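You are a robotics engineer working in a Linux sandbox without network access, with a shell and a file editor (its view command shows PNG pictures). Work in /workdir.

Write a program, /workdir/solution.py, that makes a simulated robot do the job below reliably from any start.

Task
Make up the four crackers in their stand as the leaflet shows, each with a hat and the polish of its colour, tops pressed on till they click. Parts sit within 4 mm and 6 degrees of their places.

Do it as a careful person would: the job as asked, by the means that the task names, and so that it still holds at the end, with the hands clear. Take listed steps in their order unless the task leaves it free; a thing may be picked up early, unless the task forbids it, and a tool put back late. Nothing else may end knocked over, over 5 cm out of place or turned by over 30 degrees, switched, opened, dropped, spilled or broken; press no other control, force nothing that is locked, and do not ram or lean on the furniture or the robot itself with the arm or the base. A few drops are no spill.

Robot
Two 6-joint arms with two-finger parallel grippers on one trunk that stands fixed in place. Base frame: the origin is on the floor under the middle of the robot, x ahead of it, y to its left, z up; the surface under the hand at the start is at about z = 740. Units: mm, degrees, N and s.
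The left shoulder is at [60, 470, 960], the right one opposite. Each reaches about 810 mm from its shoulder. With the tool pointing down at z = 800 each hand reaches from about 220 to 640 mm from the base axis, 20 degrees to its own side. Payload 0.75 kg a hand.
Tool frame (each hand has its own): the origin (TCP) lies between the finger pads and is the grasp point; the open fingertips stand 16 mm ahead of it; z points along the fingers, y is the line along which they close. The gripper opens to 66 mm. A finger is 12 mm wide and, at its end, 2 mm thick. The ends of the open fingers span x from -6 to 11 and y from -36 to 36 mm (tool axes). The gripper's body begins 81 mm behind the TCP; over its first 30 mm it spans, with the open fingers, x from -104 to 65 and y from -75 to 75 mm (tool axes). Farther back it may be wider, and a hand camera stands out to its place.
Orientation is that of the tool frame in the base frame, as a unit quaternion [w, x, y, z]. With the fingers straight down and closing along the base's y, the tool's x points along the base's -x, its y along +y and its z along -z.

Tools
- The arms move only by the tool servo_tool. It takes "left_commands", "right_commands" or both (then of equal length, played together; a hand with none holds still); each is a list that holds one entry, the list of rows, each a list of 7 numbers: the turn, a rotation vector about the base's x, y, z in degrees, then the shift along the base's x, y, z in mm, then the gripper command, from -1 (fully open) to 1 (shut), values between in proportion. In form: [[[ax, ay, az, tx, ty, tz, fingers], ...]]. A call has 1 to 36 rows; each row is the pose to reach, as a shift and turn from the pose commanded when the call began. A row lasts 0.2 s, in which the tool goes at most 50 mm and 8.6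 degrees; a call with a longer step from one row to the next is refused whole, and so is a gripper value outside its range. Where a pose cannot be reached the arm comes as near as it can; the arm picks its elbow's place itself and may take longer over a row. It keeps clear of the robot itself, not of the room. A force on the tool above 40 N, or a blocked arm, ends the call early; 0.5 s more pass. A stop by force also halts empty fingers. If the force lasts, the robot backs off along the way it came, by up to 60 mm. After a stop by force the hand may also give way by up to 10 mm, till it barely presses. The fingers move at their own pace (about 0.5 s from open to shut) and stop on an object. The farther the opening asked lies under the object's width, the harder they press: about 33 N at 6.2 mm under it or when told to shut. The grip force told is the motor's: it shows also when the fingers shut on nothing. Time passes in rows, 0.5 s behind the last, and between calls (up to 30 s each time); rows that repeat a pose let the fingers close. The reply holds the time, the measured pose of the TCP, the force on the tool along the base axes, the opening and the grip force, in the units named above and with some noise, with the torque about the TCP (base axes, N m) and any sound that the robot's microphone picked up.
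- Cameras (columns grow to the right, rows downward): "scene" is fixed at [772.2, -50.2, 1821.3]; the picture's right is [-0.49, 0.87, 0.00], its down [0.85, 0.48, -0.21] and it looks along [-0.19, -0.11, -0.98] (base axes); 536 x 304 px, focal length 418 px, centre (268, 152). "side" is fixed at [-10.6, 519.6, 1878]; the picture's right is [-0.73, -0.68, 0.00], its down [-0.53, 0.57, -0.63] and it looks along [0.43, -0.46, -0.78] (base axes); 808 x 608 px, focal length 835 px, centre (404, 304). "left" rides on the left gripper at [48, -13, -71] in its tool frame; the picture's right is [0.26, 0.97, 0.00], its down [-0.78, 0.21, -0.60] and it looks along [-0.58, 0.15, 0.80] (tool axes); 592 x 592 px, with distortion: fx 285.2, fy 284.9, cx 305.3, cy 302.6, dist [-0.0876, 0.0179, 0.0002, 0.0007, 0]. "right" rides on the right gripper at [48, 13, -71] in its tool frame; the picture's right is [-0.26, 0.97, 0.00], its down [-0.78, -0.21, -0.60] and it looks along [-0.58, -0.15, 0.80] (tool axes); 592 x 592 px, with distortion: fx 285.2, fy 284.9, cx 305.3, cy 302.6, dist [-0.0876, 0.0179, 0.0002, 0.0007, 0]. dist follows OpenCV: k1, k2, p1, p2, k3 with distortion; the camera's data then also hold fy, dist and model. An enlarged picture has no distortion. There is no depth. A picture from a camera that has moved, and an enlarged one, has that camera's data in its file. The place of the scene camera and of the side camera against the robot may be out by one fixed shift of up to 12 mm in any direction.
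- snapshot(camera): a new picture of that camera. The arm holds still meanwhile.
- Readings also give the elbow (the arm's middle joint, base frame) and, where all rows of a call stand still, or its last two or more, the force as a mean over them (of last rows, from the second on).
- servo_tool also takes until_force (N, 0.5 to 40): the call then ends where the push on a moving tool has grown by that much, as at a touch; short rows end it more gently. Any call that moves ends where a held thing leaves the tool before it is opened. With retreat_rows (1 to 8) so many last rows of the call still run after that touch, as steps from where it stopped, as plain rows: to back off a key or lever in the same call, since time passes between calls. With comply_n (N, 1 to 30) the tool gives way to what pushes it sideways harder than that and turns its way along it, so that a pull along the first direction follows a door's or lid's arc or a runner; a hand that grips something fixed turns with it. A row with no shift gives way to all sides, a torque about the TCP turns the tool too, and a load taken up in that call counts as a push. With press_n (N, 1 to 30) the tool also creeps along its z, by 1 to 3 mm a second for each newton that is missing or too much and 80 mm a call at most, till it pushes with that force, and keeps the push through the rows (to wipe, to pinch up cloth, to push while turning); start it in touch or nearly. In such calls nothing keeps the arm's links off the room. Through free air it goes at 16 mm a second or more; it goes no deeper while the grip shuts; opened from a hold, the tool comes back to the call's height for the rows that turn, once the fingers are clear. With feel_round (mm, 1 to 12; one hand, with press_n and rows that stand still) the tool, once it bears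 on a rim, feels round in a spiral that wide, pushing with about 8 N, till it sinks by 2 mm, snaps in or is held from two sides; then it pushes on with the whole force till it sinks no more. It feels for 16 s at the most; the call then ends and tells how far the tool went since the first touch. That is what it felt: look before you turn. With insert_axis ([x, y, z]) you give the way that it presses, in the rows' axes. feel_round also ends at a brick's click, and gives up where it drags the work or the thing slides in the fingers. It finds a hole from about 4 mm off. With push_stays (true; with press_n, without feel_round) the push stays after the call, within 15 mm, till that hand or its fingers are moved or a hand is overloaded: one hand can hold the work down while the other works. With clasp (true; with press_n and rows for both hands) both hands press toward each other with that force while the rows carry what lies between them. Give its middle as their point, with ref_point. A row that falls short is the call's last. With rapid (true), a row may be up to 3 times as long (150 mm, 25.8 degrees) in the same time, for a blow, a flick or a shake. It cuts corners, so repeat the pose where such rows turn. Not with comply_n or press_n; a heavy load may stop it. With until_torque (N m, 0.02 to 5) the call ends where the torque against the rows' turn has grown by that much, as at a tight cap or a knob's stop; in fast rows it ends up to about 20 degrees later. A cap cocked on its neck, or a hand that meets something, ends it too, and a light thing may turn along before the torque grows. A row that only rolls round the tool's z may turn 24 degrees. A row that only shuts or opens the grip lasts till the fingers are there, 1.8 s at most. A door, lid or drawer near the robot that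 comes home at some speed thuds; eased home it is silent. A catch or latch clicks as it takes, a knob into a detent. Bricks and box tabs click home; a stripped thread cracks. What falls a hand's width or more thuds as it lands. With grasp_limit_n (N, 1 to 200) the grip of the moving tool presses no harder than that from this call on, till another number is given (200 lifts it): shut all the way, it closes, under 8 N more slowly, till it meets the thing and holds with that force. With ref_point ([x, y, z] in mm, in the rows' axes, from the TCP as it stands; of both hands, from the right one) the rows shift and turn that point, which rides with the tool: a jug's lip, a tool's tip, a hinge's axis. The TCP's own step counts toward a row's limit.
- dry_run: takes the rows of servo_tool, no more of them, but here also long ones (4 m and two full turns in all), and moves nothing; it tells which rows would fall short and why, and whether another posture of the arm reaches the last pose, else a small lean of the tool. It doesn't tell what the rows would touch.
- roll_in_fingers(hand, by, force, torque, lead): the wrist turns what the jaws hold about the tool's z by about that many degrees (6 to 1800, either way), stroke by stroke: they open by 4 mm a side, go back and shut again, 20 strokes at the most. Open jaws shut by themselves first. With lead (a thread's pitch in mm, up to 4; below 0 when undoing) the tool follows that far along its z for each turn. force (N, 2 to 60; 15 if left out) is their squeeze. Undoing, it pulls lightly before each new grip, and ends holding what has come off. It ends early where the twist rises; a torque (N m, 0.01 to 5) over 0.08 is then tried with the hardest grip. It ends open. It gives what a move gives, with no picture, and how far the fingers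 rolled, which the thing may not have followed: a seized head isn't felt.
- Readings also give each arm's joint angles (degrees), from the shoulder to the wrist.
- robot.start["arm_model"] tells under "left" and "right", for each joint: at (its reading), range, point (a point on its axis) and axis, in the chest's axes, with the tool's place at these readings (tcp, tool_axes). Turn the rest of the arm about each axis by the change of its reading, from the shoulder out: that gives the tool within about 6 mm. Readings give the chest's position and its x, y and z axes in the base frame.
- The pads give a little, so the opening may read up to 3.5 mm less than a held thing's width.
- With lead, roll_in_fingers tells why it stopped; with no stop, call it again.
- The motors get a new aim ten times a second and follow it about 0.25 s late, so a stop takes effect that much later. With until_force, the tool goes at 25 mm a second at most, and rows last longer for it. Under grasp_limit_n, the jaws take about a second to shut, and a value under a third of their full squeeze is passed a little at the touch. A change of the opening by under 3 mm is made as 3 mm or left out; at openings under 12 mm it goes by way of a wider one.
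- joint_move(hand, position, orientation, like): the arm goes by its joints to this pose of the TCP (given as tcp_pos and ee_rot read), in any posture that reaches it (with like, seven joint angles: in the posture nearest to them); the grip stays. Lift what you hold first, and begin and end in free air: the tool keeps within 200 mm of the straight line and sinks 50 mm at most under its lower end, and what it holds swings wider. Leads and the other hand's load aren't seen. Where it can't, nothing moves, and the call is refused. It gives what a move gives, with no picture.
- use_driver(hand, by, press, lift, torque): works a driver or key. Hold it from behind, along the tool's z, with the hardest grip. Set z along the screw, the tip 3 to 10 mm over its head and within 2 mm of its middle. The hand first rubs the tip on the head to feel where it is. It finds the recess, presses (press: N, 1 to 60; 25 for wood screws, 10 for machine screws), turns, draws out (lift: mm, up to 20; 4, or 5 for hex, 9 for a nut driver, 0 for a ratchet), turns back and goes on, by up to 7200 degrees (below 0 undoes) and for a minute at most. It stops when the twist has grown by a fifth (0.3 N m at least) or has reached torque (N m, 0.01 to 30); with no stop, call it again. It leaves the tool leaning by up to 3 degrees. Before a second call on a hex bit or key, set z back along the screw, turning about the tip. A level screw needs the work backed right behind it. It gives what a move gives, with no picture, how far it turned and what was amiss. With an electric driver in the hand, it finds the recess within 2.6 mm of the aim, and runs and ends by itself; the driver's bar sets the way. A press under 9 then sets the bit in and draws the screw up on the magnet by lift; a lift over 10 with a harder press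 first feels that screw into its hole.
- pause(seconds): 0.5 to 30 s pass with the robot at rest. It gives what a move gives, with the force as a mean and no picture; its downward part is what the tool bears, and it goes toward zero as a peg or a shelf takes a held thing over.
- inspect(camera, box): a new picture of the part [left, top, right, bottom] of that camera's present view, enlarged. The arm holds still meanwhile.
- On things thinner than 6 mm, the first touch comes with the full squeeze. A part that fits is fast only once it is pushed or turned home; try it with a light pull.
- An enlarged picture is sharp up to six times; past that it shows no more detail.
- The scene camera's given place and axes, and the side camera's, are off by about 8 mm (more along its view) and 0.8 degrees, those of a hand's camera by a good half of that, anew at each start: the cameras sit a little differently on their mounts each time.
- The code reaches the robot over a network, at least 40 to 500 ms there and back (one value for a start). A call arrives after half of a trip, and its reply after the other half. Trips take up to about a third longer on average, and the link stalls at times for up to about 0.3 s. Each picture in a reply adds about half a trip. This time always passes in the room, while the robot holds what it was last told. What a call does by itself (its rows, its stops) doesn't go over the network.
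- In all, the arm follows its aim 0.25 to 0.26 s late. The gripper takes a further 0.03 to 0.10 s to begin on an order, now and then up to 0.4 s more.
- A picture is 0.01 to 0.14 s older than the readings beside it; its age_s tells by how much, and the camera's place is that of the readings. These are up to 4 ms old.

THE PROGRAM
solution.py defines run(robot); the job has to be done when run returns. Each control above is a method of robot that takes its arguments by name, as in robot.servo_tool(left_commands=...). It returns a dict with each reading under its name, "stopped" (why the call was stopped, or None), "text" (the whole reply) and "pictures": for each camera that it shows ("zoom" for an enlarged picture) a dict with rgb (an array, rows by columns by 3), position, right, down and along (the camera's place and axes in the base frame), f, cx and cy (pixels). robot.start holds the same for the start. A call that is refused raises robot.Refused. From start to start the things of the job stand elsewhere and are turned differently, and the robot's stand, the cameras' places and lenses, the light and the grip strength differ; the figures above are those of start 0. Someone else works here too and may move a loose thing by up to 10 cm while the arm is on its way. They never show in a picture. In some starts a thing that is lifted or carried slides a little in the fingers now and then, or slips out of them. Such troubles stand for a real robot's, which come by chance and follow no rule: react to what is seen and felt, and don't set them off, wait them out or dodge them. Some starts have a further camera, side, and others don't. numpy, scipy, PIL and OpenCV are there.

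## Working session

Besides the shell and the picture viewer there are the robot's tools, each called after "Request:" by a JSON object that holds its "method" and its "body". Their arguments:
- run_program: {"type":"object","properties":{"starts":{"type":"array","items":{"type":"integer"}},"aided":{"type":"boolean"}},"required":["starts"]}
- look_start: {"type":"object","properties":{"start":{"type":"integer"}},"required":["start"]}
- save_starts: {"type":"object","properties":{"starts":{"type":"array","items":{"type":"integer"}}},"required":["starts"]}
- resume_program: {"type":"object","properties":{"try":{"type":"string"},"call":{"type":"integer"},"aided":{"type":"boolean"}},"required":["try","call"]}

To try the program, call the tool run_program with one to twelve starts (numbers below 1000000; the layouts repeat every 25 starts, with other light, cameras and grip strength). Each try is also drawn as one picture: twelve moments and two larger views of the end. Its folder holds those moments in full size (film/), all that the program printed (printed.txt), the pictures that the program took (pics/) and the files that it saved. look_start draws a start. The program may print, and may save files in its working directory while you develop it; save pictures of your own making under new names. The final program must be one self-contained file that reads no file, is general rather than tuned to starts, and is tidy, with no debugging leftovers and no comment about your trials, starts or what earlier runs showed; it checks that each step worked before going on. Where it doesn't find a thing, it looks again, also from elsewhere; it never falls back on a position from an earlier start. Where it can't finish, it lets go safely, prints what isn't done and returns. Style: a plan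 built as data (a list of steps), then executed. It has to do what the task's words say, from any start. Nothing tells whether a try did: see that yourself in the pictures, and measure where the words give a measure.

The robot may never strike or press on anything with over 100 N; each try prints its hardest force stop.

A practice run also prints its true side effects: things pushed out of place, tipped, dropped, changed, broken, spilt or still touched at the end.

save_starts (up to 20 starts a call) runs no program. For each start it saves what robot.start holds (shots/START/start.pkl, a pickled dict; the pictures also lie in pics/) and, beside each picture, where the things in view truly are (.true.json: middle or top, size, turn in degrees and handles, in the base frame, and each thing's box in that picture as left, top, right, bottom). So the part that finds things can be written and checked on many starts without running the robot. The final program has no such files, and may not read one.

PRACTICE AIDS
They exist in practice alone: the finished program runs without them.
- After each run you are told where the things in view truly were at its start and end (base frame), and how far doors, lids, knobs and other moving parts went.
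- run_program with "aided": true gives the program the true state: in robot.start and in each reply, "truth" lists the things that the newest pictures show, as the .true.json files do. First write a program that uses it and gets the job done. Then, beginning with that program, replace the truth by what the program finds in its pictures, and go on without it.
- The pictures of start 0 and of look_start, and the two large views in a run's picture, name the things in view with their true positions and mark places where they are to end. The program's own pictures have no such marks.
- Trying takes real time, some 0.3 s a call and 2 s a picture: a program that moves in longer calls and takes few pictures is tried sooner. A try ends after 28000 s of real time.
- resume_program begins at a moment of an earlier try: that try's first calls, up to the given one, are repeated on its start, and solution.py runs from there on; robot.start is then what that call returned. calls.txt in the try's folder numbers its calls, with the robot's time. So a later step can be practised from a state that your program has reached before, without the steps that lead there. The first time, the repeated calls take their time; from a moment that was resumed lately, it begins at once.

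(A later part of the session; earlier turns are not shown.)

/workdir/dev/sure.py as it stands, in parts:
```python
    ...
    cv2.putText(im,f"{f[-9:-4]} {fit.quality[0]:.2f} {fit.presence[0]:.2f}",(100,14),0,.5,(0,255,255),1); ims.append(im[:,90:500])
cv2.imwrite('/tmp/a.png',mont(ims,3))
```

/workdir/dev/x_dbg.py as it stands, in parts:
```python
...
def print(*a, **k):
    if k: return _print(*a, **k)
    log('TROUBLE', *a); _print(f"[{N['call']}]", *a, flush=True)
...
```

Request:
{"method": "run_program", "body": {"starts": [201,205,207,209,213,217]}}

```text
start 201: the program ran to its end; ended at 1046 s after 598 calls; force stops 0; side effects: none; picture: runs/035_start201/film.png
truly, at the start (base frame, mm): cracker stand middle [572.0, -173.0, 757.0], turned -89.0 degrees; red cracker base middle [525.0, -443.0, 791.0], turned -22.0 degrees; rolled paper hat middle [375.0, -12.0, 764.0], turned -98.0 degrees; red nail polish middle [294.0, -154.0, 773.0], turned 152.0 degrees; green cracker base middle [688.0, -77.0, 791.0], turned -6.0 degrees; rolled paper hat middle [315.0, 128.0, 764.0], turned -111.0 degrees; green nail polish middle [443.0, 43.0, 773.0], turned -134.0 degrees; gold cracker base middle [411.0, -385.0, 791.0], turned -136.0 degrees; rolled paper hat middle [461.0, -52.0, 764.0], turned -104.0 degrees; gold nail polish middle [446.0, -240.0, 773.0], turned -163.0 degrees; blue cracker base middle [409.0, 192.0, 791.0], turned 95.0 degrees; rolled paper hat middle [447.0, -540.0, 764.0], turned 42.0 degrees; blue nail polish middle [455.0, -153.0, 773.0], turned -143.0 degrees; red cracker top middle [667.0, 84.0, 764.0], turned 128.0 degrees; green cracker top middle [269.0, -243.0, 764.0], turned 175.0 degrees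; gold cracker top middle [540.0, 118.0, 764.0], turned 131.0 degrees
truly, at the end (base frame, mm): cracker stand middle [571.0, -173.0, 757.0], turned -89.0 degrees; red cracker base middle [576.0, -52.0, 799.0], turned -46.0 degrees; rolled paper hat middle [580.0, -135.0, 838.0], turned -110.0 degrees; red nail polish middle [575.0, -54.0, 847.0], turned 60.0 degrees; green cracker base middle [579.0, -133.0, 799.0], turned 37.0 degrees; rolled paper hat middle [577.0, -53.0, 838.0], turned -104.0 degrees; green nail polish middle [580.0, -136.0, 847.0], turned -152.0 degrees; gold cracker base middle [580.0, -213.0, 799.0], turned -169.0 degrees; rolled paper hat middle [579.0, -213.0, 838.0], turned -135.0 degrees; gold nail polish middle [578.0, -213.0, 847.0], turned 173.0 degrees; blue cracker base middle [579.0, -292.0, 799.0], turned 103.0 degrees; rolled paper hat middle [578.0, -293.0, 838.0], turned -45.0 degrees; blue nail polish middle [578.0, -294.0, 847.0], turned -147.0 degrees; red cracker top middle [576.0, -52.0, 895.0], turned 155.0 degrees; green cracker top middle [579.0, -133.0, 895.0], turned -174.0 degrees; gold cracker top middle [580.0, -213.0, 895.0], turned -23.0 degrees
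free: the right arm was stopped: stopped in row 6 (right hand): the held thing left the tool; the commanded pose is now the measured one
fit the hat of the blue cracker: the hat is not where it was
fit the top of the red cracker: the left arm was stopped: stopped in row 36 (left hand): the held thing left the tool; the commanded pose is now the measured one

start 205: the program ran to its end; ended at 968 s after 555 calls; force stops 0; side effects: none; picture: runs/035_start205/film.png
truly, at the start (base frame, mm): cracker stand middle [559.0, -204.0, 757.0], turned 91.0 degrees; red cracker base middle [698.0, -305.0, 791.0], turned -13.0 degrees; rolled paper hat middle [445.0, -133.0, 764.0], turned -1.0 degrees; red nail polish middle [366.0, -166.0, 773.0], turned -60.0 degrees; green cracker base middle [787.0, 225.0, 791.0], turned 14.0 degrees; rolled paper hat middle [307.0, 138.0, 764.0], turned 154.0 degrees; green nail polish middle [258.0, -324.0, 773.0], turned -95.0 degrees; gold cracker base middle [542.0, -525.0, 791.0], turned -53.0 degrees; rolled paper hat middle [396.0, -300.0, 764.0], turned 116.0 degrees; gold nail polish middle [404.0, -374.0, 773.0], turned 138.0 degrees; blue cracker base middle [589.0, 171.0, 791.0], turned -14.0 degrees; rolled paper hat middle [683.0, -119.0, 764.0], turned -37.0 degrees; blue nail polish middle [412.0, 119.0, 773.0], turned 120.0 degrees; red cracker top middle [377.0, 31.0, 764.0], turned 42.0 degrees; green cracker top middle [658.0, -500.0, 764.0], turned -119.0 degrees; gold cracker top middle [538.0, 68.0, 764.0], turned -172.0 degrees
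truly, at the end (base frame, mm): cracker stand middle [559.0, -204.0, 757.0], turned 91.0 degrees; red cracker base middle [554.0, -323.0, 799.0], turned 78.0 degrees; rolled paper hat middle [550.0, -83.0, 838.0], turned -2.0 degrees; red nail polish middle [553.0, -323.0, 847.0], turned 30.0 degrees; green cracker base middle [553.0, -244.0, 799.0], turned 105.0 degrees; rolled paper hat middle [554.0, -324.0, 838.0], turned 41.0 degrees; green nail polish middle [552.0, -244.0, 847.0], turned -5.0 degrees; gold cracker base middle [551.0, -163.0, 799.0], turned 38.0 degrees; rolled paper hat middle [551.0, -164.0, 838.0], turned 26.0 degrees; gold nail polish middle [550.0, -164.0, 847.0], turned 56.0 degrees; blue cracker base middle [549.0, -84.0, 799.0], turned -81.0 degrees; rolled paper hat middle [552.0, -244.0, 838.0], turned 48.0 degrees; blue nail polish middle [551.0, -82.0, 847.0], turned -157.0 degrees; red cracker top middle [554.0, -323.0, 895.0], turned -135.0 degrees; green cracker top middle [553.0, -244.0, 895.0], turned -108.0 degrees; gold cracker top middle [551.0, -163.0, 895.0], turned 2.0 degrees
fit the polish of the blue cracker: the right arm was stopped: stopped in row 6 (right hand): the held thing left the tool; the commanded pose is now the measured one

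start 207: the program ran to its end; ended at 945 s after 529 calls; force stops 0; side effects: none; picture: runs/035_start207/film.png
truly, at the start (base frame, mm): cracker stand middle [598.0, -176.0, 757.0], turned -64.0 degrees; red cracker base middle [297.0, -482.0, 791.0], turned -90.0 degrees; rolled paper hat middle [471.0, 129.0, 764.0], turned -158.0 degrees; red nail polish middle [369.0, -357.0, 773.0], turned -107.0 degrees; green cracker base middle [387.0, 50.0, 791.0], turned -137.0 degrees; rolled paper hat middle [569.0, 69.0, 764.0], turned 121.0 degrees; green nail polish middle [395.0, -183.0, 773.0], turned -7.0 degrees; gold cracker base middle [309.0, -133.0, 791.0], turned -127.0 degrees; rolled paper hat middle [645.0, -402.0, 764.0], turned 0.0 degrees; gold nail polish middle [342.0, -60.0, 773.0], turned -79.0 degrees; blue cracker base middle [625.0, 233.0, 791.0], turned 80.0 degrees; rolled paper hat middle [418.0, -255.0, 764.0], turned 141.0 degrees; blue nail polish middle [468.0, -393.0, 773.0], turned 106.0 degrees; red cracker top middle [684.0, 109.0, 764.0], turned 46.0 degrees; green cracker top middle [562.0, -602.0, 764.0], turned -42.0 degrees; gold cracker top middle [522.0, 283.0, 764.0], turned 58.0 degrees
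truly, at the end (base frame, mm): cracker stand middle [598.0, -176.0, 757.0], turned -64.0 degrees; red cracker base middle [552.0, -65.0, 799.0], turned -147.0 degrees; rolled paper hat middle [586.0, -137.0, 838.0], turned -165.0 degrees; red nail polish middle [553.0, -65.0, 847.0], turned -171.0 degrees; green cracker base middle [587.0, -137.0, 799.0], turned -93.0 degrees; rolled paper hat middle [623.0, -210.0, 838.0], turned 84.0 degrees; green nail polish middle [585.0, -137.0, 847.0], turned -72.0 degrees; gold cracker base middle [622.0, -209.0, 799.0], turned -52.0 degrees; rolled paper hat middle [553.0, -66.0, 838.0], turned -26.0 degrees; gold nail polish middle [624.0, -211.0, 847.0], turned -96.0 degrees; blue cracker base middle [657.0, -281.0, 799.0], turned 13.0 degrees; rolled paper hat middle [656.0, -282.0, 838.0], turned 78.0 degrees; blue nail polish middle [655.0, -282.0, 847.0], turned 42.0 degrees; red cracker top middle [552.0, -65.0, 895.0], turned -180.0 degrees; green cracker top middle [587.0, -137.0, 895.0], turned -138.0 degrees; gold cracker top middle [622.0, -209.0, 895.0], turned -66.0 degrees
fit the hat of the gold cracker: the hat is not where it was

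start 209: the program ran to its end; ended at 890 s after 522 calls; force stops 0; side effects: none; picture: runs/035_start209/film.png
truly, at the start (base frame, mm): cracker stand middle [555.0, -121.0, 757.0], turned -93.0 degrees; red cracker base middle [679.0, -331.0, 791.0], turned -74.0 degrees; rolled paper hat middle [436.0, 121.0, 764.0], turned -32.0 degrees; red nail polish middle [318.0, 132.0, 773.0], turned -116.0 degrees; green cracker base middle [399.0, -75.0, 791.0], turned 118.0 degrees; rolled paper hat middle [704.0, 212.0, 764.0], turned 24.0 degrees; green nail polish middle [611.0, -321.0, 773.0], turned 106.0 degrees; gold cracker base middle [287.0, -49.0, 791.0], turned 148.0 degrees; rolled paper hat middle [308.0, -157.0, 764.0], turned -39.0 degrees; gold nail polish middle [291.0, -222.0, 773.0], turned -170.0 degrees; blue cracker base middle [665.0, -65.0, 791.0], turned -109.0 degrees; rolled paper hat middle [519.0, -373.0, 764.0], turned -27.0 degrees; blue nail polish middle [374.0, -228.0, 773.0], turned 137.0 degrees; red cracker top middle [668.0, 117.0, 764.0], turned 22.0 degrees; green cracker top middle [686.0, -214.0, 764.0], turned -48.0 degrees; gold cracker top middle [530.0, 235.0, 764.0], turned 2.0 degrees
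truly, at the end (base frame, mm): cracker stand middle [555.0, -121.0, 757.0], turned -93.0 degrees; red cracker base middle [569.0, -1.0, 799.0], turned -84.0 degrees; rolled paper hat middle [569.0, -1.0, 838.0], turned -82.0 degrees; red nail polish middle [567.0, -2.0, 847.0], turned -107.0 degrees; green cracker base middle [563.0, -82.0, 799.0], turned 48.0 degrees; rolled paper hat middle [557.0, -242.0, 838.0], turned -73.0 degrees; green nail polish middle [562.0, -81.0, 847.0], turned 68.0 degrees; gold cracker base middle [560.0, -161.0, 799.0], turned 172.0 degrees; rolled paper hat middle [559.0, -161.0, 838.0], turned -126.0 degrees; gold nail polish middle [558.0, -162.0, 847.0], turned 96.0 degrees; blue cracker base middle [557.0, -241.0, 799.0], turned 158.0 degrees; rolled paper hat middle [563.0, -81.0, 838.0], turned -83.0 degrees; blue nail polish middle [556.0, -243.0, 847.0], turned -128.0 degrees; red cracker top middle [569.0, -1.0, 895.0], turned -156.0 degrees; green cracker top middle [563.0, -82.0, 895.0], turned 144.0 degrees; gold cracker top middle [560.0, -161.0, 895.0], turned 6.0 degrees

start 213: the program ran to its end; ended at 997 s after 485 calls; force stops 0; side effects: none; picture: runs/035_start213/film.png
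truly, at the start (base frame, mm): cracker stand middle [501.0, -82.0, 757.0], turned 89.0 degrees; red cracker base middle [523.0, -409.0, 791.0], turned 11.0 degrees; rolled paper hat middle [409.0, 130.0, 764.0], turned 104.0 degrees; red nail polish middle [334.0, -162.0, 773.0], turned -30.0 degrees; green cracker base middle [546.0, -306.0, 791.0], turned -114.0 degrees; rolled paper hat middle [621.0, 43.0, 764.0], turned -160.0 degrees; green nail polish middle [596.0, -160.0, 773.0], turned -15.0 degrees; gold cracker base middle [399.0, -375.0, 791.0], turned 88.0 degrees; rolled paper hat middle [724.0, -560.0, 764.0], turned 140.0 degrees; gold nail polish middle [400.0, -105.0, 773.0], turned 80.0 degrees; blue cracker base middle [689.0, -44.0, 791.0], turned -123.0 degrees; rolled paper hat middle [580.0, -553.0, 764.0], turned -164.0 degrees; blue nail polish middle [322.0, 208.0, 773.0], turned 50.0 degrees; red cracker top middle [305.0, 4.0, 764.0], turned -136.0 degrees; green cracker top middle [354.0, -276.0, 764.0], turned -179.0 degrees; gold cracker top middle [567.0, 251.0, 764.0], turned 116.0 degrees
truly, at the end (base frame, mm): cracker stand middle [501.0, -83.0, 757.0], turned 89.0 degrees; red cracker base middle [490.0, -203.0, 799.0], turned 100.0 degrees; rolled paper hat middle [497.0, 36.0, 838.0], turned 11.0 degrees; red nail polish middle [488.0, -204.0, 847.0], turned 59.0 degrees; green cracker base middle [493.0, -122.0, 799.0], turned -27.0 degrees; rolled paper hat middle [489.0, -204.0, 838.0], turned -40.0 degrees; green nail polish middle [491.0, -124.0, 847.0], turned 74.0 degrees; gold cracker base middle [493.0, -43.0, 799.0], turned 45.0 degrees; rolled paper hat middle [492.0, -123.0, 838.0], turned -132.0 degrees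; gold nail polish middle [494.0, -43.0, 847.0], turned 128.0 degrees; blue cracker base middle [497.0, 37.0, 799.0], turned -167.0 degrees; rolled paper hat middle [493.0, -43.0, 838.0], turned -144.0 degrees; blue nail polish middle [496.0, 37.0, 847.0], turned -45.0 degrees; red cracker top middle [490.0, -203.0, 895.0], turned -98.0 degrees; green cracker top middle [493.0, -122.0, 895.0], turned -176.0 degrees; gold cracker top middle [493.0, -43.0, 895.0], turned -24.0 degrees
fit the top of the gold cracker: gold top is not where it was

start 217: the program ran to its end; ended at 999 s after 497 calls; force stops 0; side effects: none; picture: runs/035_start217/film.png
truly, at the start (base frame, mm): cracker stand middle [562.0, -50.0, 757.0], turned -90.0 degrees; red cracker base middle [346.0, -237.0, 791.0], turned -102.0 degrees; rolled paper hat middle [537.0, 299.0, 764.0], turned -134.0 degrees; red nail polish middle [482.0, 92.0, 773.0], turned 42.0 degrees; green cracker base middle [743.0, 151.0, 791.0], turned 93.0 degrees; rolled paper hat middle [415.0, 347.0, 764.0], turned 111.0 degrees; green nail polish middle [460.0, -139.0, 773.0], turned 52.0 degrees; gold cracker base middle [659.0, -200.0, 791.0], turned 130.0 degrees; rolled paper hat middle [361.0, -332.0, 764.0], turned -21.0 degrees; gold nail polish middle [692.0, -279.0, 773.0], turned 157.0 degrees; blue cracker base middle [411.0, 16.0, 791.0], turned -19.0 degrees; rolled paper hat middle [588.0, -418.0, 764.0], turned -25.0 degrees; blue nail polish middle [426.0, -234.0, 773.0], turned 144.0 degrees; red cracker top middle [642.0, 210.0, 764.0], turned -75.0 degrees; green cracker top middle [610.0, -290.0, 764.0], turned 53.0 degrees; gold cracker top middle [396.0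, 170.0, 764.0], turned 16.0 degrees
truly, at the end (base frame, mm): cracker stand middle [562.0, -50.0, 757.0], turned -90.0 degrees; red cracker base middle [570.0, 71.0, 799.0], turned -171.0 degrees; rolled paper hat middle [570.0, 71.0, 838.0], turned 152.0 degrees; red nail polish middle [570.0, 70.0, 847.0], turned -15.0 degrees; green cracker base middle [571.0, -10.0, 799.0], turned 49.0 degrees; rolled paper hat middle [569.0, -172.0, 838.0], turned 22.0 degrees; gold cracker base middle [570.0, -90.0, 799.0], turned 148.0 degrees; rolled paper hat middle [570.0, -90.0, 838.0], turned -105.0 degrees; gold nail polish middle [570.0, -90.0, 847.0], turned 163.0 degrees; blue cracker base middle [570.0, -171.0, 799.0], turned 5.0 degrees; rolled paper hat middle [572.0, -9.0, 838.0], turned -43.0 degrees; blue nail polish middle [568.0, -172.0, 847.0], turned 146.0 degrees; red cracker top middle [570.0, 71.0, 895.0], turned 60.0 degrees; green cracker top middle [571.0, -10.0, 895.0], turned 172.0 degrees; gold cracker top middle [570.0, -90.0, 895.0], turned 141.0 degrees; blue cracker top middle [570.0, -171.0, 895.0], turned -123.0 degrees
```

```bash
cd /workdir; cmp solution.py dev/clean_035.py && echo same; ls runs/035_start201 runs/035_start201/film; tail -n 3 runs/035_start201/calls.txt; cat runs/035_start201/printed.txt | cut -c1-160; grep -c . runs/035_start*/printed.txt
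```

```text
same
runs/035_start201:
calls.txt
film
film.png
pics
printed.txt
solution.py

runs/035_start201/film:
00_0s.png
01_49s.png
02_98s.png
03_129s.png
04_184s.png
05_237s.png
06_329s.png
07_414s.png
08_576s.png
09_726s.png
10_950s.png
11_1046s.png
596 1045.7 s inspect
597 1046.0 s inspect
598 1046.2 s inspect
free: the right arm was stopped: stopped in row 6 (right hand): the held thing left the tool; the commanded pose is now the measured one
fit the hat of the blue cracker: the hat is not where it was
fit the top of the red cracker: the left arm was stopped: stopped in row 36 (left hand): the held thing left the tool; the commanded pose is now the measured on
runs/035_start201/printed.txt:3
runs/035_start205/printed.txt:1
runs/035_start207/printed.txt:1
runs/035_start209/printed.txt:0
runs/035_start213/printed.txt:1
runs/035_start217/printed.txt:0
```

View /workdir/runs/035_start201/film.png

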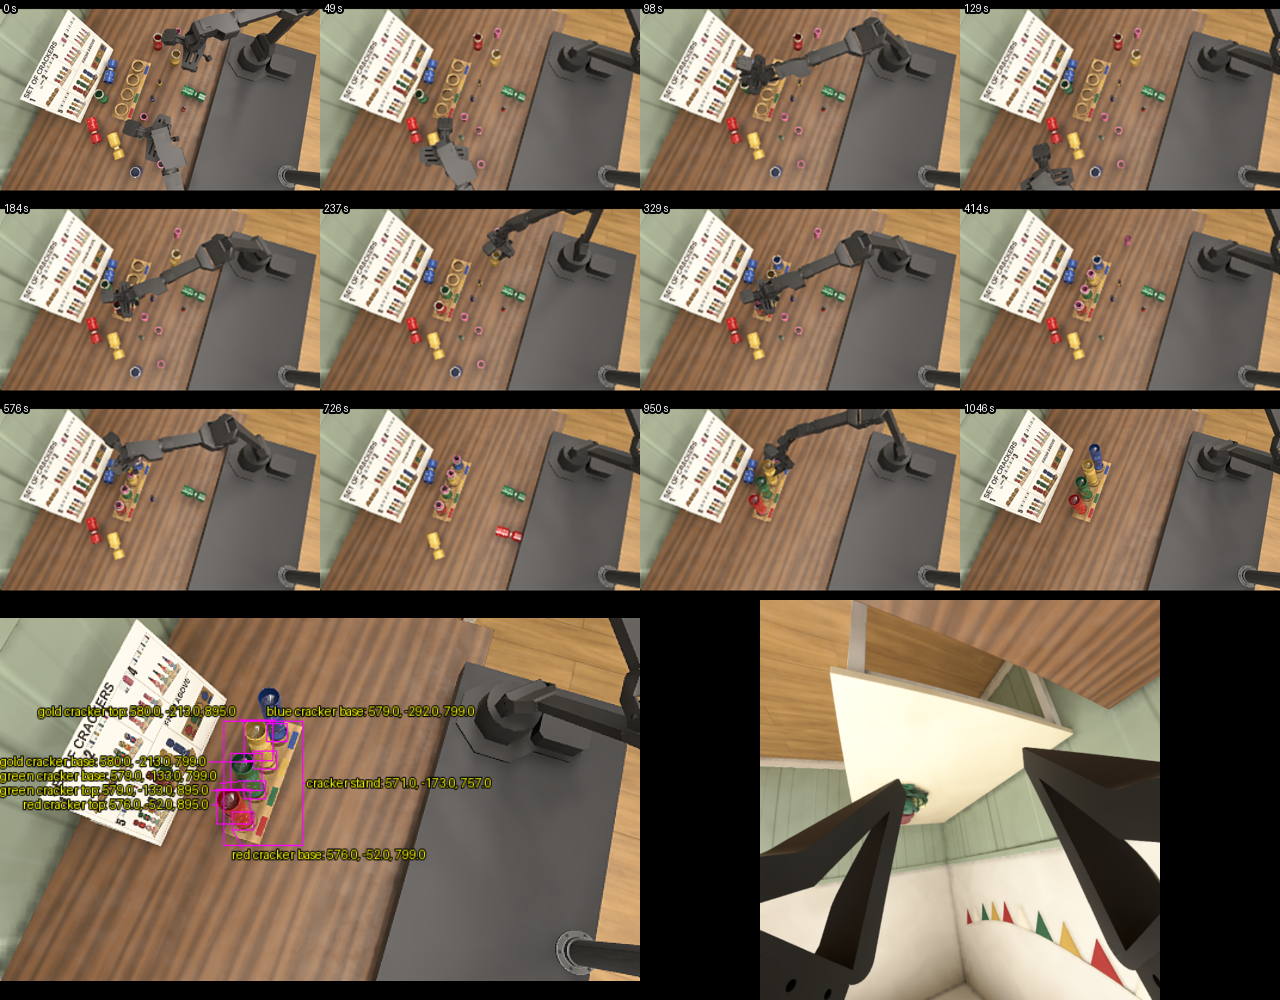

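Request:
{"method": "run_program", "body": {"starts": [219,223,224,203,211,221]}}

```text
start 219: the program ran to its end; ended at 915 s after 482 calls; force stops 0; side effects: none; picture: runs/036_start219/film.png
truly, at the start (base frame, mm): cracker stand middle [621.0, -185.0, 757.0], turned 70.0 degrees; red cracker base middle [638.0, -561.0, 791.0], turned 99.0 degrees; rolled paper hat middle [472.0, -18.0, 764.0], turned -1.0 degrees; red nail polish middle [479.0, -233.0, 773.0], turned 63.0 degrees; green cracker base middle [326.0, -83.0, 791.0], turned -110.0 degrees; rolled paper hat middle [582.0, 123.0, 764.0], turned 121.0 degrees; green nail polish middle [446.0, -154.0, 773.0], turned 14.0 degrees; gold cracker base middle [641.0, -433.0, 791.0], turned 159.0 degrees; rolled paper hat middle [454.0, -96.0, 764.0], turned 106.0 degrees; gold nail polish middle [454.0, 113.0, 773.0], turned 174.0 degrees; blue cracker base middle [321.0, 11.0, 791.0], turned -172.0 degrees; rolled paper hat middle [232.0, -328.0, 764.0], turned -173.0 degrees; blue nail polish middle [466.0, -330.0, 773.0], turned -39.0 degrees; red cracker top middle [710.0, 156.0, 764.0], turned 99.0 degrees; green cracker top middle [375.0, -304.0, 764.0], turned -106.0 degrees; gold cracker top middle [527.0, 260.0, 764.0], turned 160.0 degrees
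truly, at the end (base frame, mm): cracker stand middle [620.0, -185.0, 757.0], turned 70.0 degrees; red cracker base middle [573.0, -295.0, 799.0], turned 172.0 degrees; rolled paper hat middle [654.0, -69.0, 838.0], turned 17.0 degrees; red nail polish middle [572.0, -297.0, 847.0], turned 131.0 degrees; green cracker base middle [600.0, -219.0, 799.0], turned -40.0 degrees; rolled paper hat middle [572.0, -296.0, 838.0], turned -168.0 degrees; green nail polish middle [599.0, -220.0, 847.0], turned 17.0 degrees; gold cracker base middle [626.0, -145.0, 799.0], turned 140.0 degrees; rolled paper hat middle [626.0, -146.0, 838.0], turned 33.0 degrees; gold nail polish middle [625.0, -146.0, 847.0], turned 95.0 degrees; blue cracker base middle [655.0, -69.0, 799.0], turned -97.0 degrees; rolled paper hat middle [599.0, -220.0, 838.0], turned 10.0 degrees; blue nail polish middle [653.0, -68.0, 847.0], turned -101.0 degrees; red cracker top middle [573.0, -295.0, 895.0], turned -2.0 degrees; green cracker top middle [600.0, -219.0, 895.0], turned 176.0 degrees; gold cracker top middle [626.0, -145.0, 895.0], turned -44.0 degrees

start 223: the program ran to its end; ended at 1036 s after 538 calls; force stops 0; side effects: none; picture: runs/036_start223/film.png
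truly, at the start (base frame, mm): cracker stand middle [648.0, -191.0, 757.0], turned 99.0 degrees; red cracker base middle [521.0, -360.0, 791.0], turned 9.0 degrees; rolled paper hat middle [721.0, 177.0, 764.0], turned -150.0 degrees; red nail polish middle [403.0, 200.0, 773.0], turned -67.0 degrees; green cracker base middle [602.0, 126.0, 791.0], turned 140.0 degrees; rolled paper hat middle [381.0, -12.0, 764.0], turned -99.0 degrees; green nail polish middle [472.0, -111.0, 773.0], turned -92.0 degrees; gold cracker base middle [689.0, -567.0, 791.0], turned -137.0 degrees; rolled paper hat middle [737.0, -429.0, 764.0], turned 88.0 degrees; gold nail polish middle [396.0, -362.0, 773.0], turned -96.0 degrees; blue cracker base middle [686.0, 80.0, 791.0], turned 96.0 degrees; rolled paper hat middle [312.0, -152.0, 764.0], turned 110.0 degrees; blue nail polish middle [321.0, 133.0, 773.0], turned -161.0 degrees; red cracker top middle [490.0, 173.0, 764.0], turned 53.0 degrees; green cracker top middle [499.0, -538.0, 764.0], turned 130.0 degrees; gold cracker top middle [617.0, 261.0, 764.0], turned -117.0 degrees
truly, at the end (base frame, mm): cracker stand middle [648.0, -191.0, 757.0], turned 99.0 degrees; red cracker base middle [661.0, -311.0, 799.0], turned 42.0 degrees; rolled paper hat middle [662.0, -311.0, 838.0], turned 66.0 degrees; red nail polish middle [663.0, -311.0, 847.0], turned -87.0 degrees; green cracker base middle [647.0, -231.0, 799.0], turned 154.0 degrees; rolled paper hat middle [635.0, -152.0, 838.0], turned -77.0 degrees; green nail polish middle [646.0, -232.0, 847.0], turned -101.0 degrees; gold cracker base middle [634.0, -153.0, 799.0], turned -110.0 degrees; rolled paper hat middle [646.0, -232.0, 838.0], turned 73.0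 degrees; gold nail polish middle [634.0, -153.0, 847.0], turned -134.0 degrees; blue cracker base middle [622.0, -73.0, 799.0], turned -140.0 degrees; rolled paper hat middle [621.0, -74.0, 838.0], turned 30.0 degrees; blue nail polish middle [620.0, -75.0, 847.0], turned -157.0 degrees; red cracker top middle [661.0, -311.0, 895.0], turned 46.0 degrees; green cracker top middle [647.0, -231.0, 895.0], turned -101.0 degrees; gold cracker top middle [634.0, -153.0, 895.0], turned 127.0 degrees

start 224: the program ran to its end; ended at 969 s after 563 calls; force stops 0; side effects: none; picture: runs/036_start224/film.png
truly, at the start (base frame, mm): cracker stand middle [630.0, 53.0, 757.0], turned 97.0 degrees; red cracker base middle [510.0, -29.0, 791.0], turned 163.0 degrees; rolled paper hat middle [472.0, 174.0, 764.0], turned -47.0 degrees; red nail polish middle [613.0, 383.0, 773.0], turned 20.0 degrees; green cracker base middle [752.0, 368.0, 791.0], turned -41.0 degrees; rolled paper hat middle [546.0, 260.0, 764.0], turned -51.0 degrees; green nail polish middle [530.0, 170.0, 773.0], turned 158.0 degrees; gold cracker base middle [580.0, -209.0, 791.0], turned 69.0 degrees; rolled paper hat middle [467.0, -284.0, 764.0], turned -146.0 degrees; gold nail polish middle [345.0, -262.0, 773.0], turned -92.0 degrees; blue cracker base middle [411.0, 63.0, 791.0], turned 165.0 degrees; rolled paper hat middle [433.0, -121.0, 764.0], turned 41.0 degrees; blue nail polish middle [326.0, 139.0, 773.0], turned 116.0 degrees; red cracker top middle [528.0, 510.0, 764.0], turned 78.0 degrees; green cracker top middle [570.0, -397.0, 764.0], turned -86.0 degrees; gold cracker top middle [315.0, 340.0, 764.0], turned 63.0 degrees
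truly, at the end (base frame, mm): cracker stand middle [630.0, 53.0, 757.0], turned 97.0 degrees; red cracker base middle [638.0, -68.0, 799.0], turned -161.0 degrees; rolled paper hat middle [630.0, 13.0, 838.0], turned -134.0 degrees; red nail polish middle [640.0, -68.0, 847.0], turned 74.0 degrees; green cracker base middle [629.0, 12.0, 799.0], turned -127.0 degrees; rolled paper hat middle [620.0, 93.0, 838.0], turned -128.0 degrees; green nail polish middle [631.0, 14.0, 847.0], turned 93.0 degrees; gold cracker base middle [619.0, 92.0, 799.0], turned 32.0 degrees; rolled paper hat middle [640.0, -67.0, 838.0], turned -160.0 degrees; gold nail polish middle [619.0, 92.0, 847.0], turned -145.0 degrees; blue cracker base middle [608.0, 171.0, 799.0], turned 91.0 degrees; rolled paper hat middle [606.0, 171.0, 838.0], turned 130.0 degrees; blue nail polish middle [605.0, 172.0, 847.0], turned 51.0 degrees; red cracker top middle [638.0, -68.0, 895.0], turned -35.0 degrees; green cracker top middle [629.0, 12.0, 895.0], turned -168.0 degrees; gold cracker top middle [619.0, 92.0, 895.0], turned 115.0 degrees
fit the top of the blue cracker: blue top is not where it was

start 203: the program ran to its end; ended at 979 s after 470 calls; force stops 0; side effects: none; picture: runs/036_start203/film.png
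truly, at the start (base frame, mm): cracker stand middle [609.0, -86.0, 757.0], turned -109.0 degrees; red cracker base middle [445.0, -194.0, 791.0], turned -13.0 degrees; rolled paper hat middle [677.0, 139.0, 764.0], turned 165.0 degrees; red nail polish middle [352.0, -27.0, 773.0], turned -67.0 degrees; green cracker base middle [453.0, 324.0, 791.0], turned 125.0 degrees; rolled paper hat middle [427.0, 99.0, 764.0], turned 1.0 degrees; green nail polish middle [616.0, -286.0, 773.0], turned 1.0 degrees; gold cracker base middle [334.0, -247.0, 791.0], turned 149.0 degrees; rolled paper hat middle [272.0, -357.0, 764.0], turned -39.0 degrees; gold nail polish middle [448.0, -118.0, 773.0], turned -77.0 degrees; blue cracker base middle [258.0, -15.0, 791.0], turned -27.0 degrees; rolled paper hat middle [676.0, -315.0, 764.0], turned 75.0 degrees; blue nail polish middle [515.0, -296.0, 773.0], turned -76.0 degrees; red cracker top middle [589.0, 232.0, 764.0], turned -177.0 degrees; green cracker top middle [403.0, -497.0, 764.0], turned 159.0 degrees; gold cracker top middle [407.0, 7.0, 764.0], turned -91.0 degrees
truly, at the end (base frame, mm): cracker stand middle [609.0, -86.0, 757.0], turned -109.0 degrees; red cracker base middle [655.0, 25.0, 799.0], turned 167.0 degrees; red nail polish middle [655.0, 26.0, 847.0], turned 19.0 degrees; green cracker base middle [628.0, -50.0, 799.0], turned 46.0 degrees; rolled paper hat middle [605.0, -126.0, 838.0], turned -48.0 degrees; green nail polish middle [626.0, -51.0, 847.0], turned -33.0 degrees; gold cracker base middle [604.0, -125.0, 799.0], turned 58.0 degrees; rolled paper hat middle [578.0, -201.0, 838.0], turned 34.0 degrees; gold nail polish middle [606.0, -127.0, 847.0], turned -66.0 degrees; blue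 cracker base middle [578.0, -201.0, 799.0], turned -27.0 degrees; rolled paper hat middle [627.0, -50.0, 838.0], turned 24.0 degrees; blue nail polish middle [578.0, -202.0, 847.0], turned -83.0 degrees; red cracker top middle [655.0, 25.0, 895.0], turned 167.0 degrees; green cracker top middle [628.0, -50.0, 895.0], turned 174.0 degrees; gold cracker top middle [604.0, -125.0, 895.0], turned 168.0 degrees; blue cracker top middle [578.0, -201.0, 895.0], turned 168.0 degrees

start 211: the program ran to its end; ended at 924 s after 531 calls; force stops 0; side effects: none; picture: runs/036_start211/film.png
truly, at the start (base frame, mm): cracker stand middle [618.0, -83.0, 757.0], turned -111.0 degrees; red cracker base middle [463.0, -195.0, 791.0], turned 58.0 degrees; rolled paper hat middle [415.0, 98.0, 764.0], turned 88.0 degrees; red nail polish middle [472.0, 88.0, 773.0], turned 68.0 degrees; green cracker base middle [551.0, 217.0, 791.0], turned 94.0 degrees; rolled paper hat middle [653.0, 209.0, 764.0], turned -12.0 degrees; green nail polish middle [609.0, 158.0, 773.0], turned -88.0 degrees; gold cracker base middle [649.0, -305.0, 791.0], turned 64.0 degrees; rolled paper hat middle [360.0, -271.0, 764.0], turned -43.0 degrees; gold nail polish middle [437.0, -279.0, 773.0], turned 121.0 degrees; blue cracker base middle [434.0, 15.0, 791.0], turned -97.0 degrees; rolled paper hat middle [646.0, -391.0, 764.0], turned -81.0 degrees; blue nail polish middle [547.0, 139.0, 773.0], turned 167.0 degrees; red cracker top middle [439.0, 359.0, 764.0], turned 110.0 degrees; green cracker top middle [512.0, -472.0, 764.0], turned 12.0 degrees; gold cracker top middle [402.0, 200.0, 764.0], turned -109.0 degrees
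truly, at the end (base frame, mm): cracker stand middle [618.0, -83.0, 757.0], turned -111.0 degrees; red cracker base middle [668.0, 26.0, 799.0], turned 147.0 degrees; rolled paper hat middle [610.0, -124.0, 838.0], turned 45.0 degrees; red nail polish middle [668.0, 27.0, 847.0], turned 48.0 degrees; green cracker base middle [640.0, -48.0, 799.0], turned -58.0 degrees; rolled paper hat middle [668.0, 26.0, 838.0], turned 33.0 degrees; green nail polish middle [640.0, -50.0, 847.0], turned -27.0 degrees; gold cracker base middle [611.0, -124.0, 799.0], turned 26.0 degrees; rolled paper hat middle [583.0, -198.0, 838.0], turned -151.0 degrees; gold nail polish middle [610.0, -125.0, 847.0], turned 50.0 degrees; blue cracker base middle [583.0, -198.0, 799.0], turned -115.0 degrees; rolled paper hat middle [641.0, -48.0, 838.0], turned -92.0 degrees; blue nail polish middle [582.0, -197.0, 847.0], turned 152.0 degrees; red cracker top middle [668.0, 26.0, 895.0], turned 162.0 degrees; green cracker top middle [640.0, -48.0, 895.0], turned 177.0 degrees; gold cracker top middle [611.0, -124.0, 895.0], turned -38.0 degrees

start 221: the program ran to its end; ended at 1211 s after 537 calls; force stops 0; side effects: none; picture: runs/036_start221/film.png
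truly, at the start (base frame, mm): cracker stand middle [564.0, -188.0, 757.0], turned -88.0 degrees; red cracker base middle [272.0, -147.0, 791.0], turned -115.0 degrees; rolled paper hat middle [438.0, 111.0, 764.0], turned -81.0 degrees; red nail polish middle [461.0, -24.0, 773.0], turned -25.0 degrees; green cracker base middle [459.0, -150.0, 791.0], turned -148.0 degrees; rolled paper hat middle [343.0, -153.0, 764.0], turned -85.0 degrees; green nail polish middle [577.0, 40.0, 773.0], turned -142.0 degrees; gold cracker base middle [372.0, -233.0, 791.0], turned -135.0 degrees; rolled paper hat middle [306.0, -402.0, 764.0], turned -150.0 degrees; gold nail polish middle [401.0, -37.0, 773.0], turned 63.0 degrees; blue cracker base middle [668.0, -18.0, 791.0], turned -159.0 degrees; rolled paper hat middle [682.0, -272.0, 764.0], turned 106.0 degrees; blue nail polish middle [676.0, -220.0, 773.0], turned -66.0 degrees; red cracker top middle [692.0, 262.0, 764.0], turned 28.0 degrees; green cracker top middle [451.0, -350.0, 764.0], turned -68.0 degrees; gold cracker top middle [395.0, 46.0, 764.0], turned 172.0 degrees
truly, at the end (base frame, mm): cracker stand middle [564.0, -188.0, 757.0], turned -88.0 degrees; red cracker base middle [568.0, -69.0, 799.0], turned 152.0 degrees; rolled paper hat middle [576.0, -307.0, 838.0], turned -110.0 degrees; red nail polish middle [567.0, -69.0, 847.0], turned -21.0 degrees; green cracker base middle [570.0, -148.0, 799.0], turned -133.0 degrees; rolled paper hat middle [567.0, -69.0, 838.0], turned -90.0 degrees; green nail polish middle [571.0, -150.0, 847.0], turned 173.0 degrees; gold cracker base middle [573.0, -228.0, 799.0], turned 171.0 degrees; rolled paper hat middle [574.0, -229.0, 838.0], turned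 -76.0 degrees; gold nail polish middle [573.0, -230.0, 847.0], turned 30.0 degrees; blue cracker base middle [576.0, -308.0, 799.0], turned -130.0 degrees; rolled paper hat middle [570.0, -149.0, 838.0], turned 128.0 degrees; blue nail polish middle [575.0, -306.0, 847.0], turned -153.0 degrees; red cracker top middle [568.0, -69.0, 895.0], turned 144.0 degrees; green cracker top middle [570.0, -148.0, 895.0], turned -107.0 degrees; gold cracker top middle [573.0, -228.0, 895.0], turned -105.0 degrees
fit the polish of the blue cracker: blue polish sits 7 mm too high
```

```bash
cd /workdir; python - <<'E'
import numpy as np
# stand x,y,yaw ; per colour (red, green, gold, blue): base, hat, polish (None = not listed); listed tops equal their bases
D={201:((571,-173,-89),[(576,-52),(577,-53),(575,-54)],[(579,-133),(580,-135),(580,-136)],[(580,-213),(579,-213),(578,-213)],[(579,-292),(578,-293),(578,-294)]),
205:((559,-204,91),[(554,-323),(554,-324),(553,-323)],[(553,-244),(552,-244),(552,-244)],[(551,-163),(551,-164),(550,-164)],[(549,-84),(550,-83),(551,-82)]),
207:((598,-176,-64),[(552,-65),(553,-66),(553,-65)],[(587,-137),(586,-137),(585,-137)],[(622,-209),(623,-210),(624,-211)],[(657,-281),(656,-282),(655,-282)]),
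209:((555,-121,-93),[(569,-1),(569,-1),(567,-2)],[(563,-82),(563,-81),(562,-81)],[(560,-161),(559,-161),(558,-162)],[(557,-241),(557,-242),(556,-243)]),
213:((501,-83,89),[(490,-203),(489,-204),(488,-204)],[(493,-122),(492,-123),(491,-124)],[(493,-43),(493,-43),(494,-43)],[(497,37),(497,36),(496,37)]),
217:((562,-50,-90),[(570,71),(570,71),(570,70)],[(571,-10),(572,-9),None],[(570,-90),(570,-90),(570,-90)],[(570,-171),(569,-172),(568,-172)]),
219:((620,-185,70),[(573,-295),(572,-296),(572,-297)],[(600,-219),(599,-220),(599,-220)],[(626,-145),(626,-146),(625,-146)],[(655,-69),(654,-69),(653,-68)]),
223:((648,-191,99),[(661,-311),(662,-311),(663,-311)],[(647,-231),(646,-232),(646,-232)],[(634,-153),(635,-152),(634,-153)],[(622,-73),(621,-74),(620,-75)]),
224:((630,53,97),[(638,-68),(640,-67),(640,-68)],[(629,12),(630,13),(631,14)],[(619,92),(620,93),(619,92)],[(608,171),(606,171),(605,172)]),
203:((609,-86,-109),[(655,25),None,(655,26)],[(628,-50),(627,-50),(626,-51)],[(604,-125),(605,-126),(606,-127)],[(578,-201),(578,-201),(578,-202)]),
211:((618,-83,-111),[(668,26),(668,26),(668,27)],[(640,-48),(641,-48),(640,-50)],[(611,-124),(610,-124),(610,-125)],[(583,-198),(583,-198),(582,-197)]),
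221:((564,-188,-88),[(568,-69),(567,-69),(567,-69)],[(570,-148),(570,-149),(571,-150)],[(573,-228),(574,-229),(573,-230)],[(576,-308),(576,-307),(575,-306)])}
for s,(st,*cr) in D.items():
    a=np.radians(st[2]); R=np.array([[np.cos(a),-np.sin(a)],[np.sin(a),np.cos(a)]]); out=[]
    for k in range(3):
        out.append(max(np.linalg.norm(c[k]-(st[:2]+R@[80*i-120,7.2])) for i,c in enumerate(cr) if c[k]))
    rel=[max(np.linalg.norm(np.subtract(c[k],c[0])) for c in cr if c[k]) for k in (1,2)]
    print(s,'from socket: base %.1f hat %.1f polish %.1f'%tuple(out),'| from base: hat %.1f polish %.1f'%tuple(rel))
E
python - <<'E'
import glob,cv2,numpy as np
ims=[]
for r in sorted(glob.glob('/workdir/runs/03[56]_start*')):
    im=cv2.imread(sorted(glob.glob(r+'/film/*.png'))[-1]); im=cv2.resize(im,(460,int(460*im.shape[0]/im.shape[1])),interpolation=cv2.INTER_AREA)
    im=cv2.copyMakeBorder(im,0,max(0,300-im.shape[0]),0,0,cv2.BORDER_CONSTANT)[:300]; cv2.putText(im,r[-3:],(4,18),0,0.6,(0,255,255),2); ims.append(im)
cv2.imwrite('/tmp/a.png',np.vstack([np.hstack(ims[i:i+3]) for i in range(0,12,3)]))
E
```

```text
201 from socket: base 1.6 hat 3.3 polish 4.0 | from base: hat 2.2 polish 3.2
205 from socket: base 1.1 hat 1.2 polish 2.5 | from base: hat 1.4 polish 2.8
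207 from socket: base 0.3 hat 1.7 polish 3.0 | from base: hat 1.4 polish 2.8
209 from socket: base 1.4 hat 1.4 polish 2.3 | from base: hat 1.0 polish 2.2
213 from socket: base 1.7 hat 2.9 polish 3.9 | from base: hat 1.4 polish 2.8
217 from socket: base 1.8 hat 3.0 polish 2.3 | from base: hat 1.4 polish 2.2
219 from socket: base 1.2 hat 1.4 polish 2.2 | from base: hat 1.4 polish 2.2
223 from socket: base 1.4 hat 2.4 polish 3.4 | from base: hat 1.4 polish 2.8
224 from socket: base 1.3 hat 2.5 polish 3.6 | from base: hat 2.2 polish 3.2
203 from socket: base 1.7 hat 2.2 polish 3.3 | from base: hat 1.4 polish 2.8
211 from socket: base 1.3 hat 2.0 polish 2.1 | from base: hat 1.0 polish 2.0
221 from socket: base 1.5 hat 1.9 polish 2.5 | from base: hat 1.4 polish 2.2
```

View /tmp/a.png

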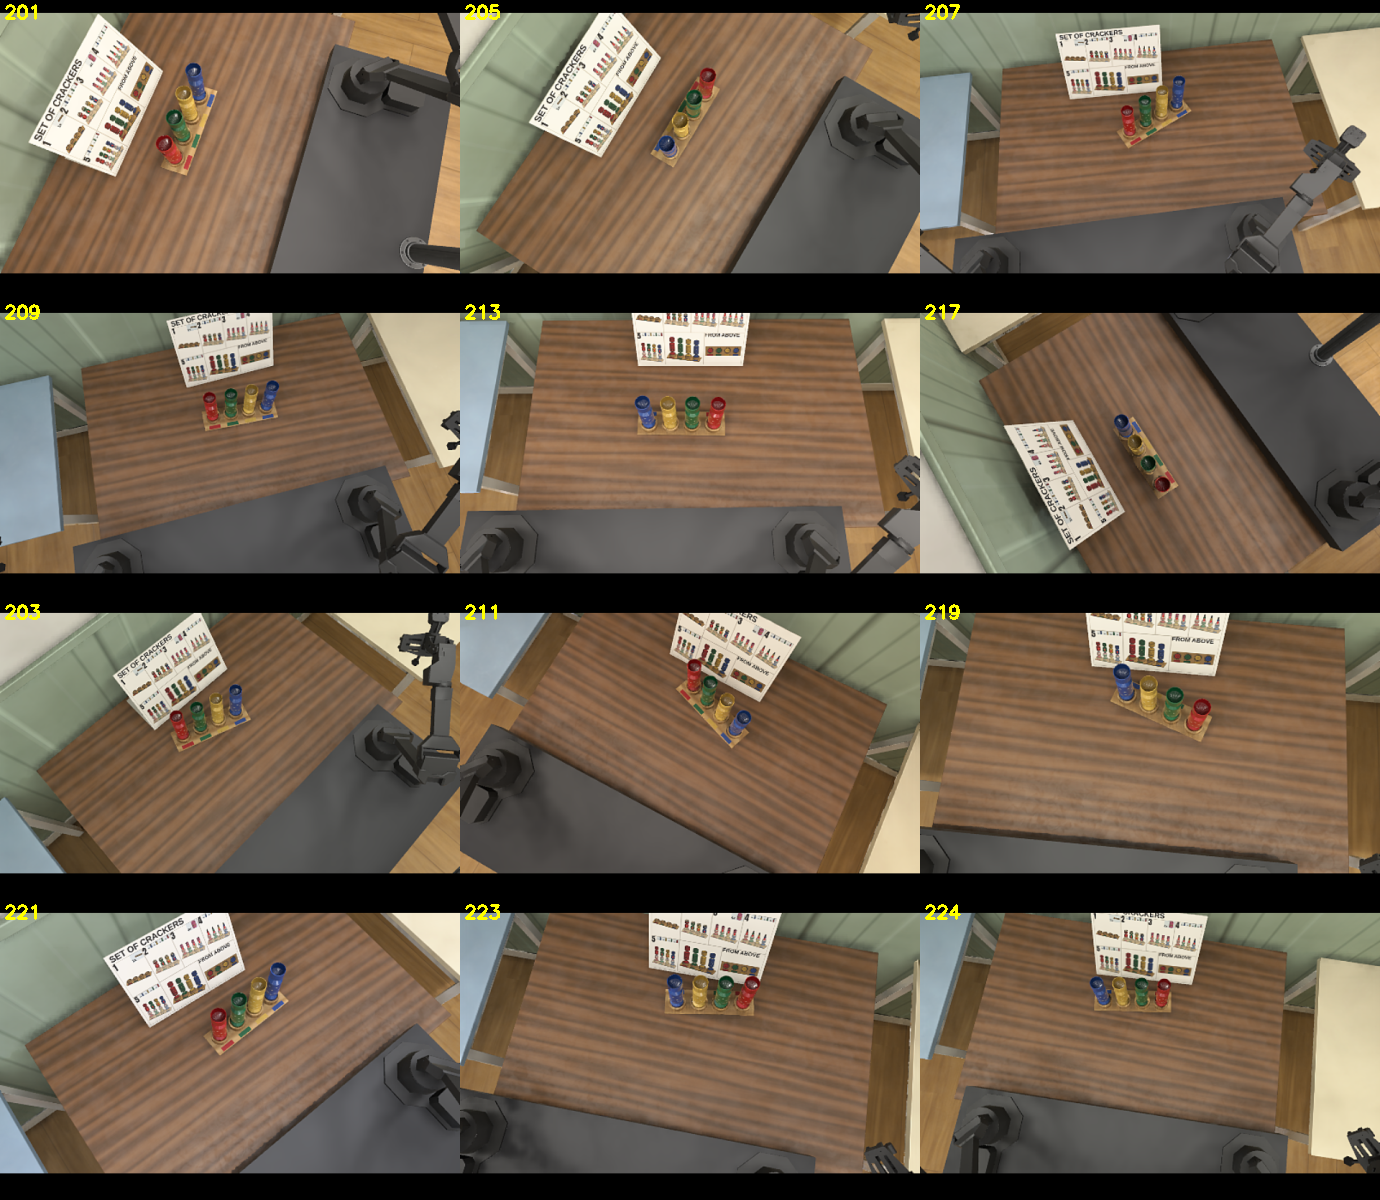

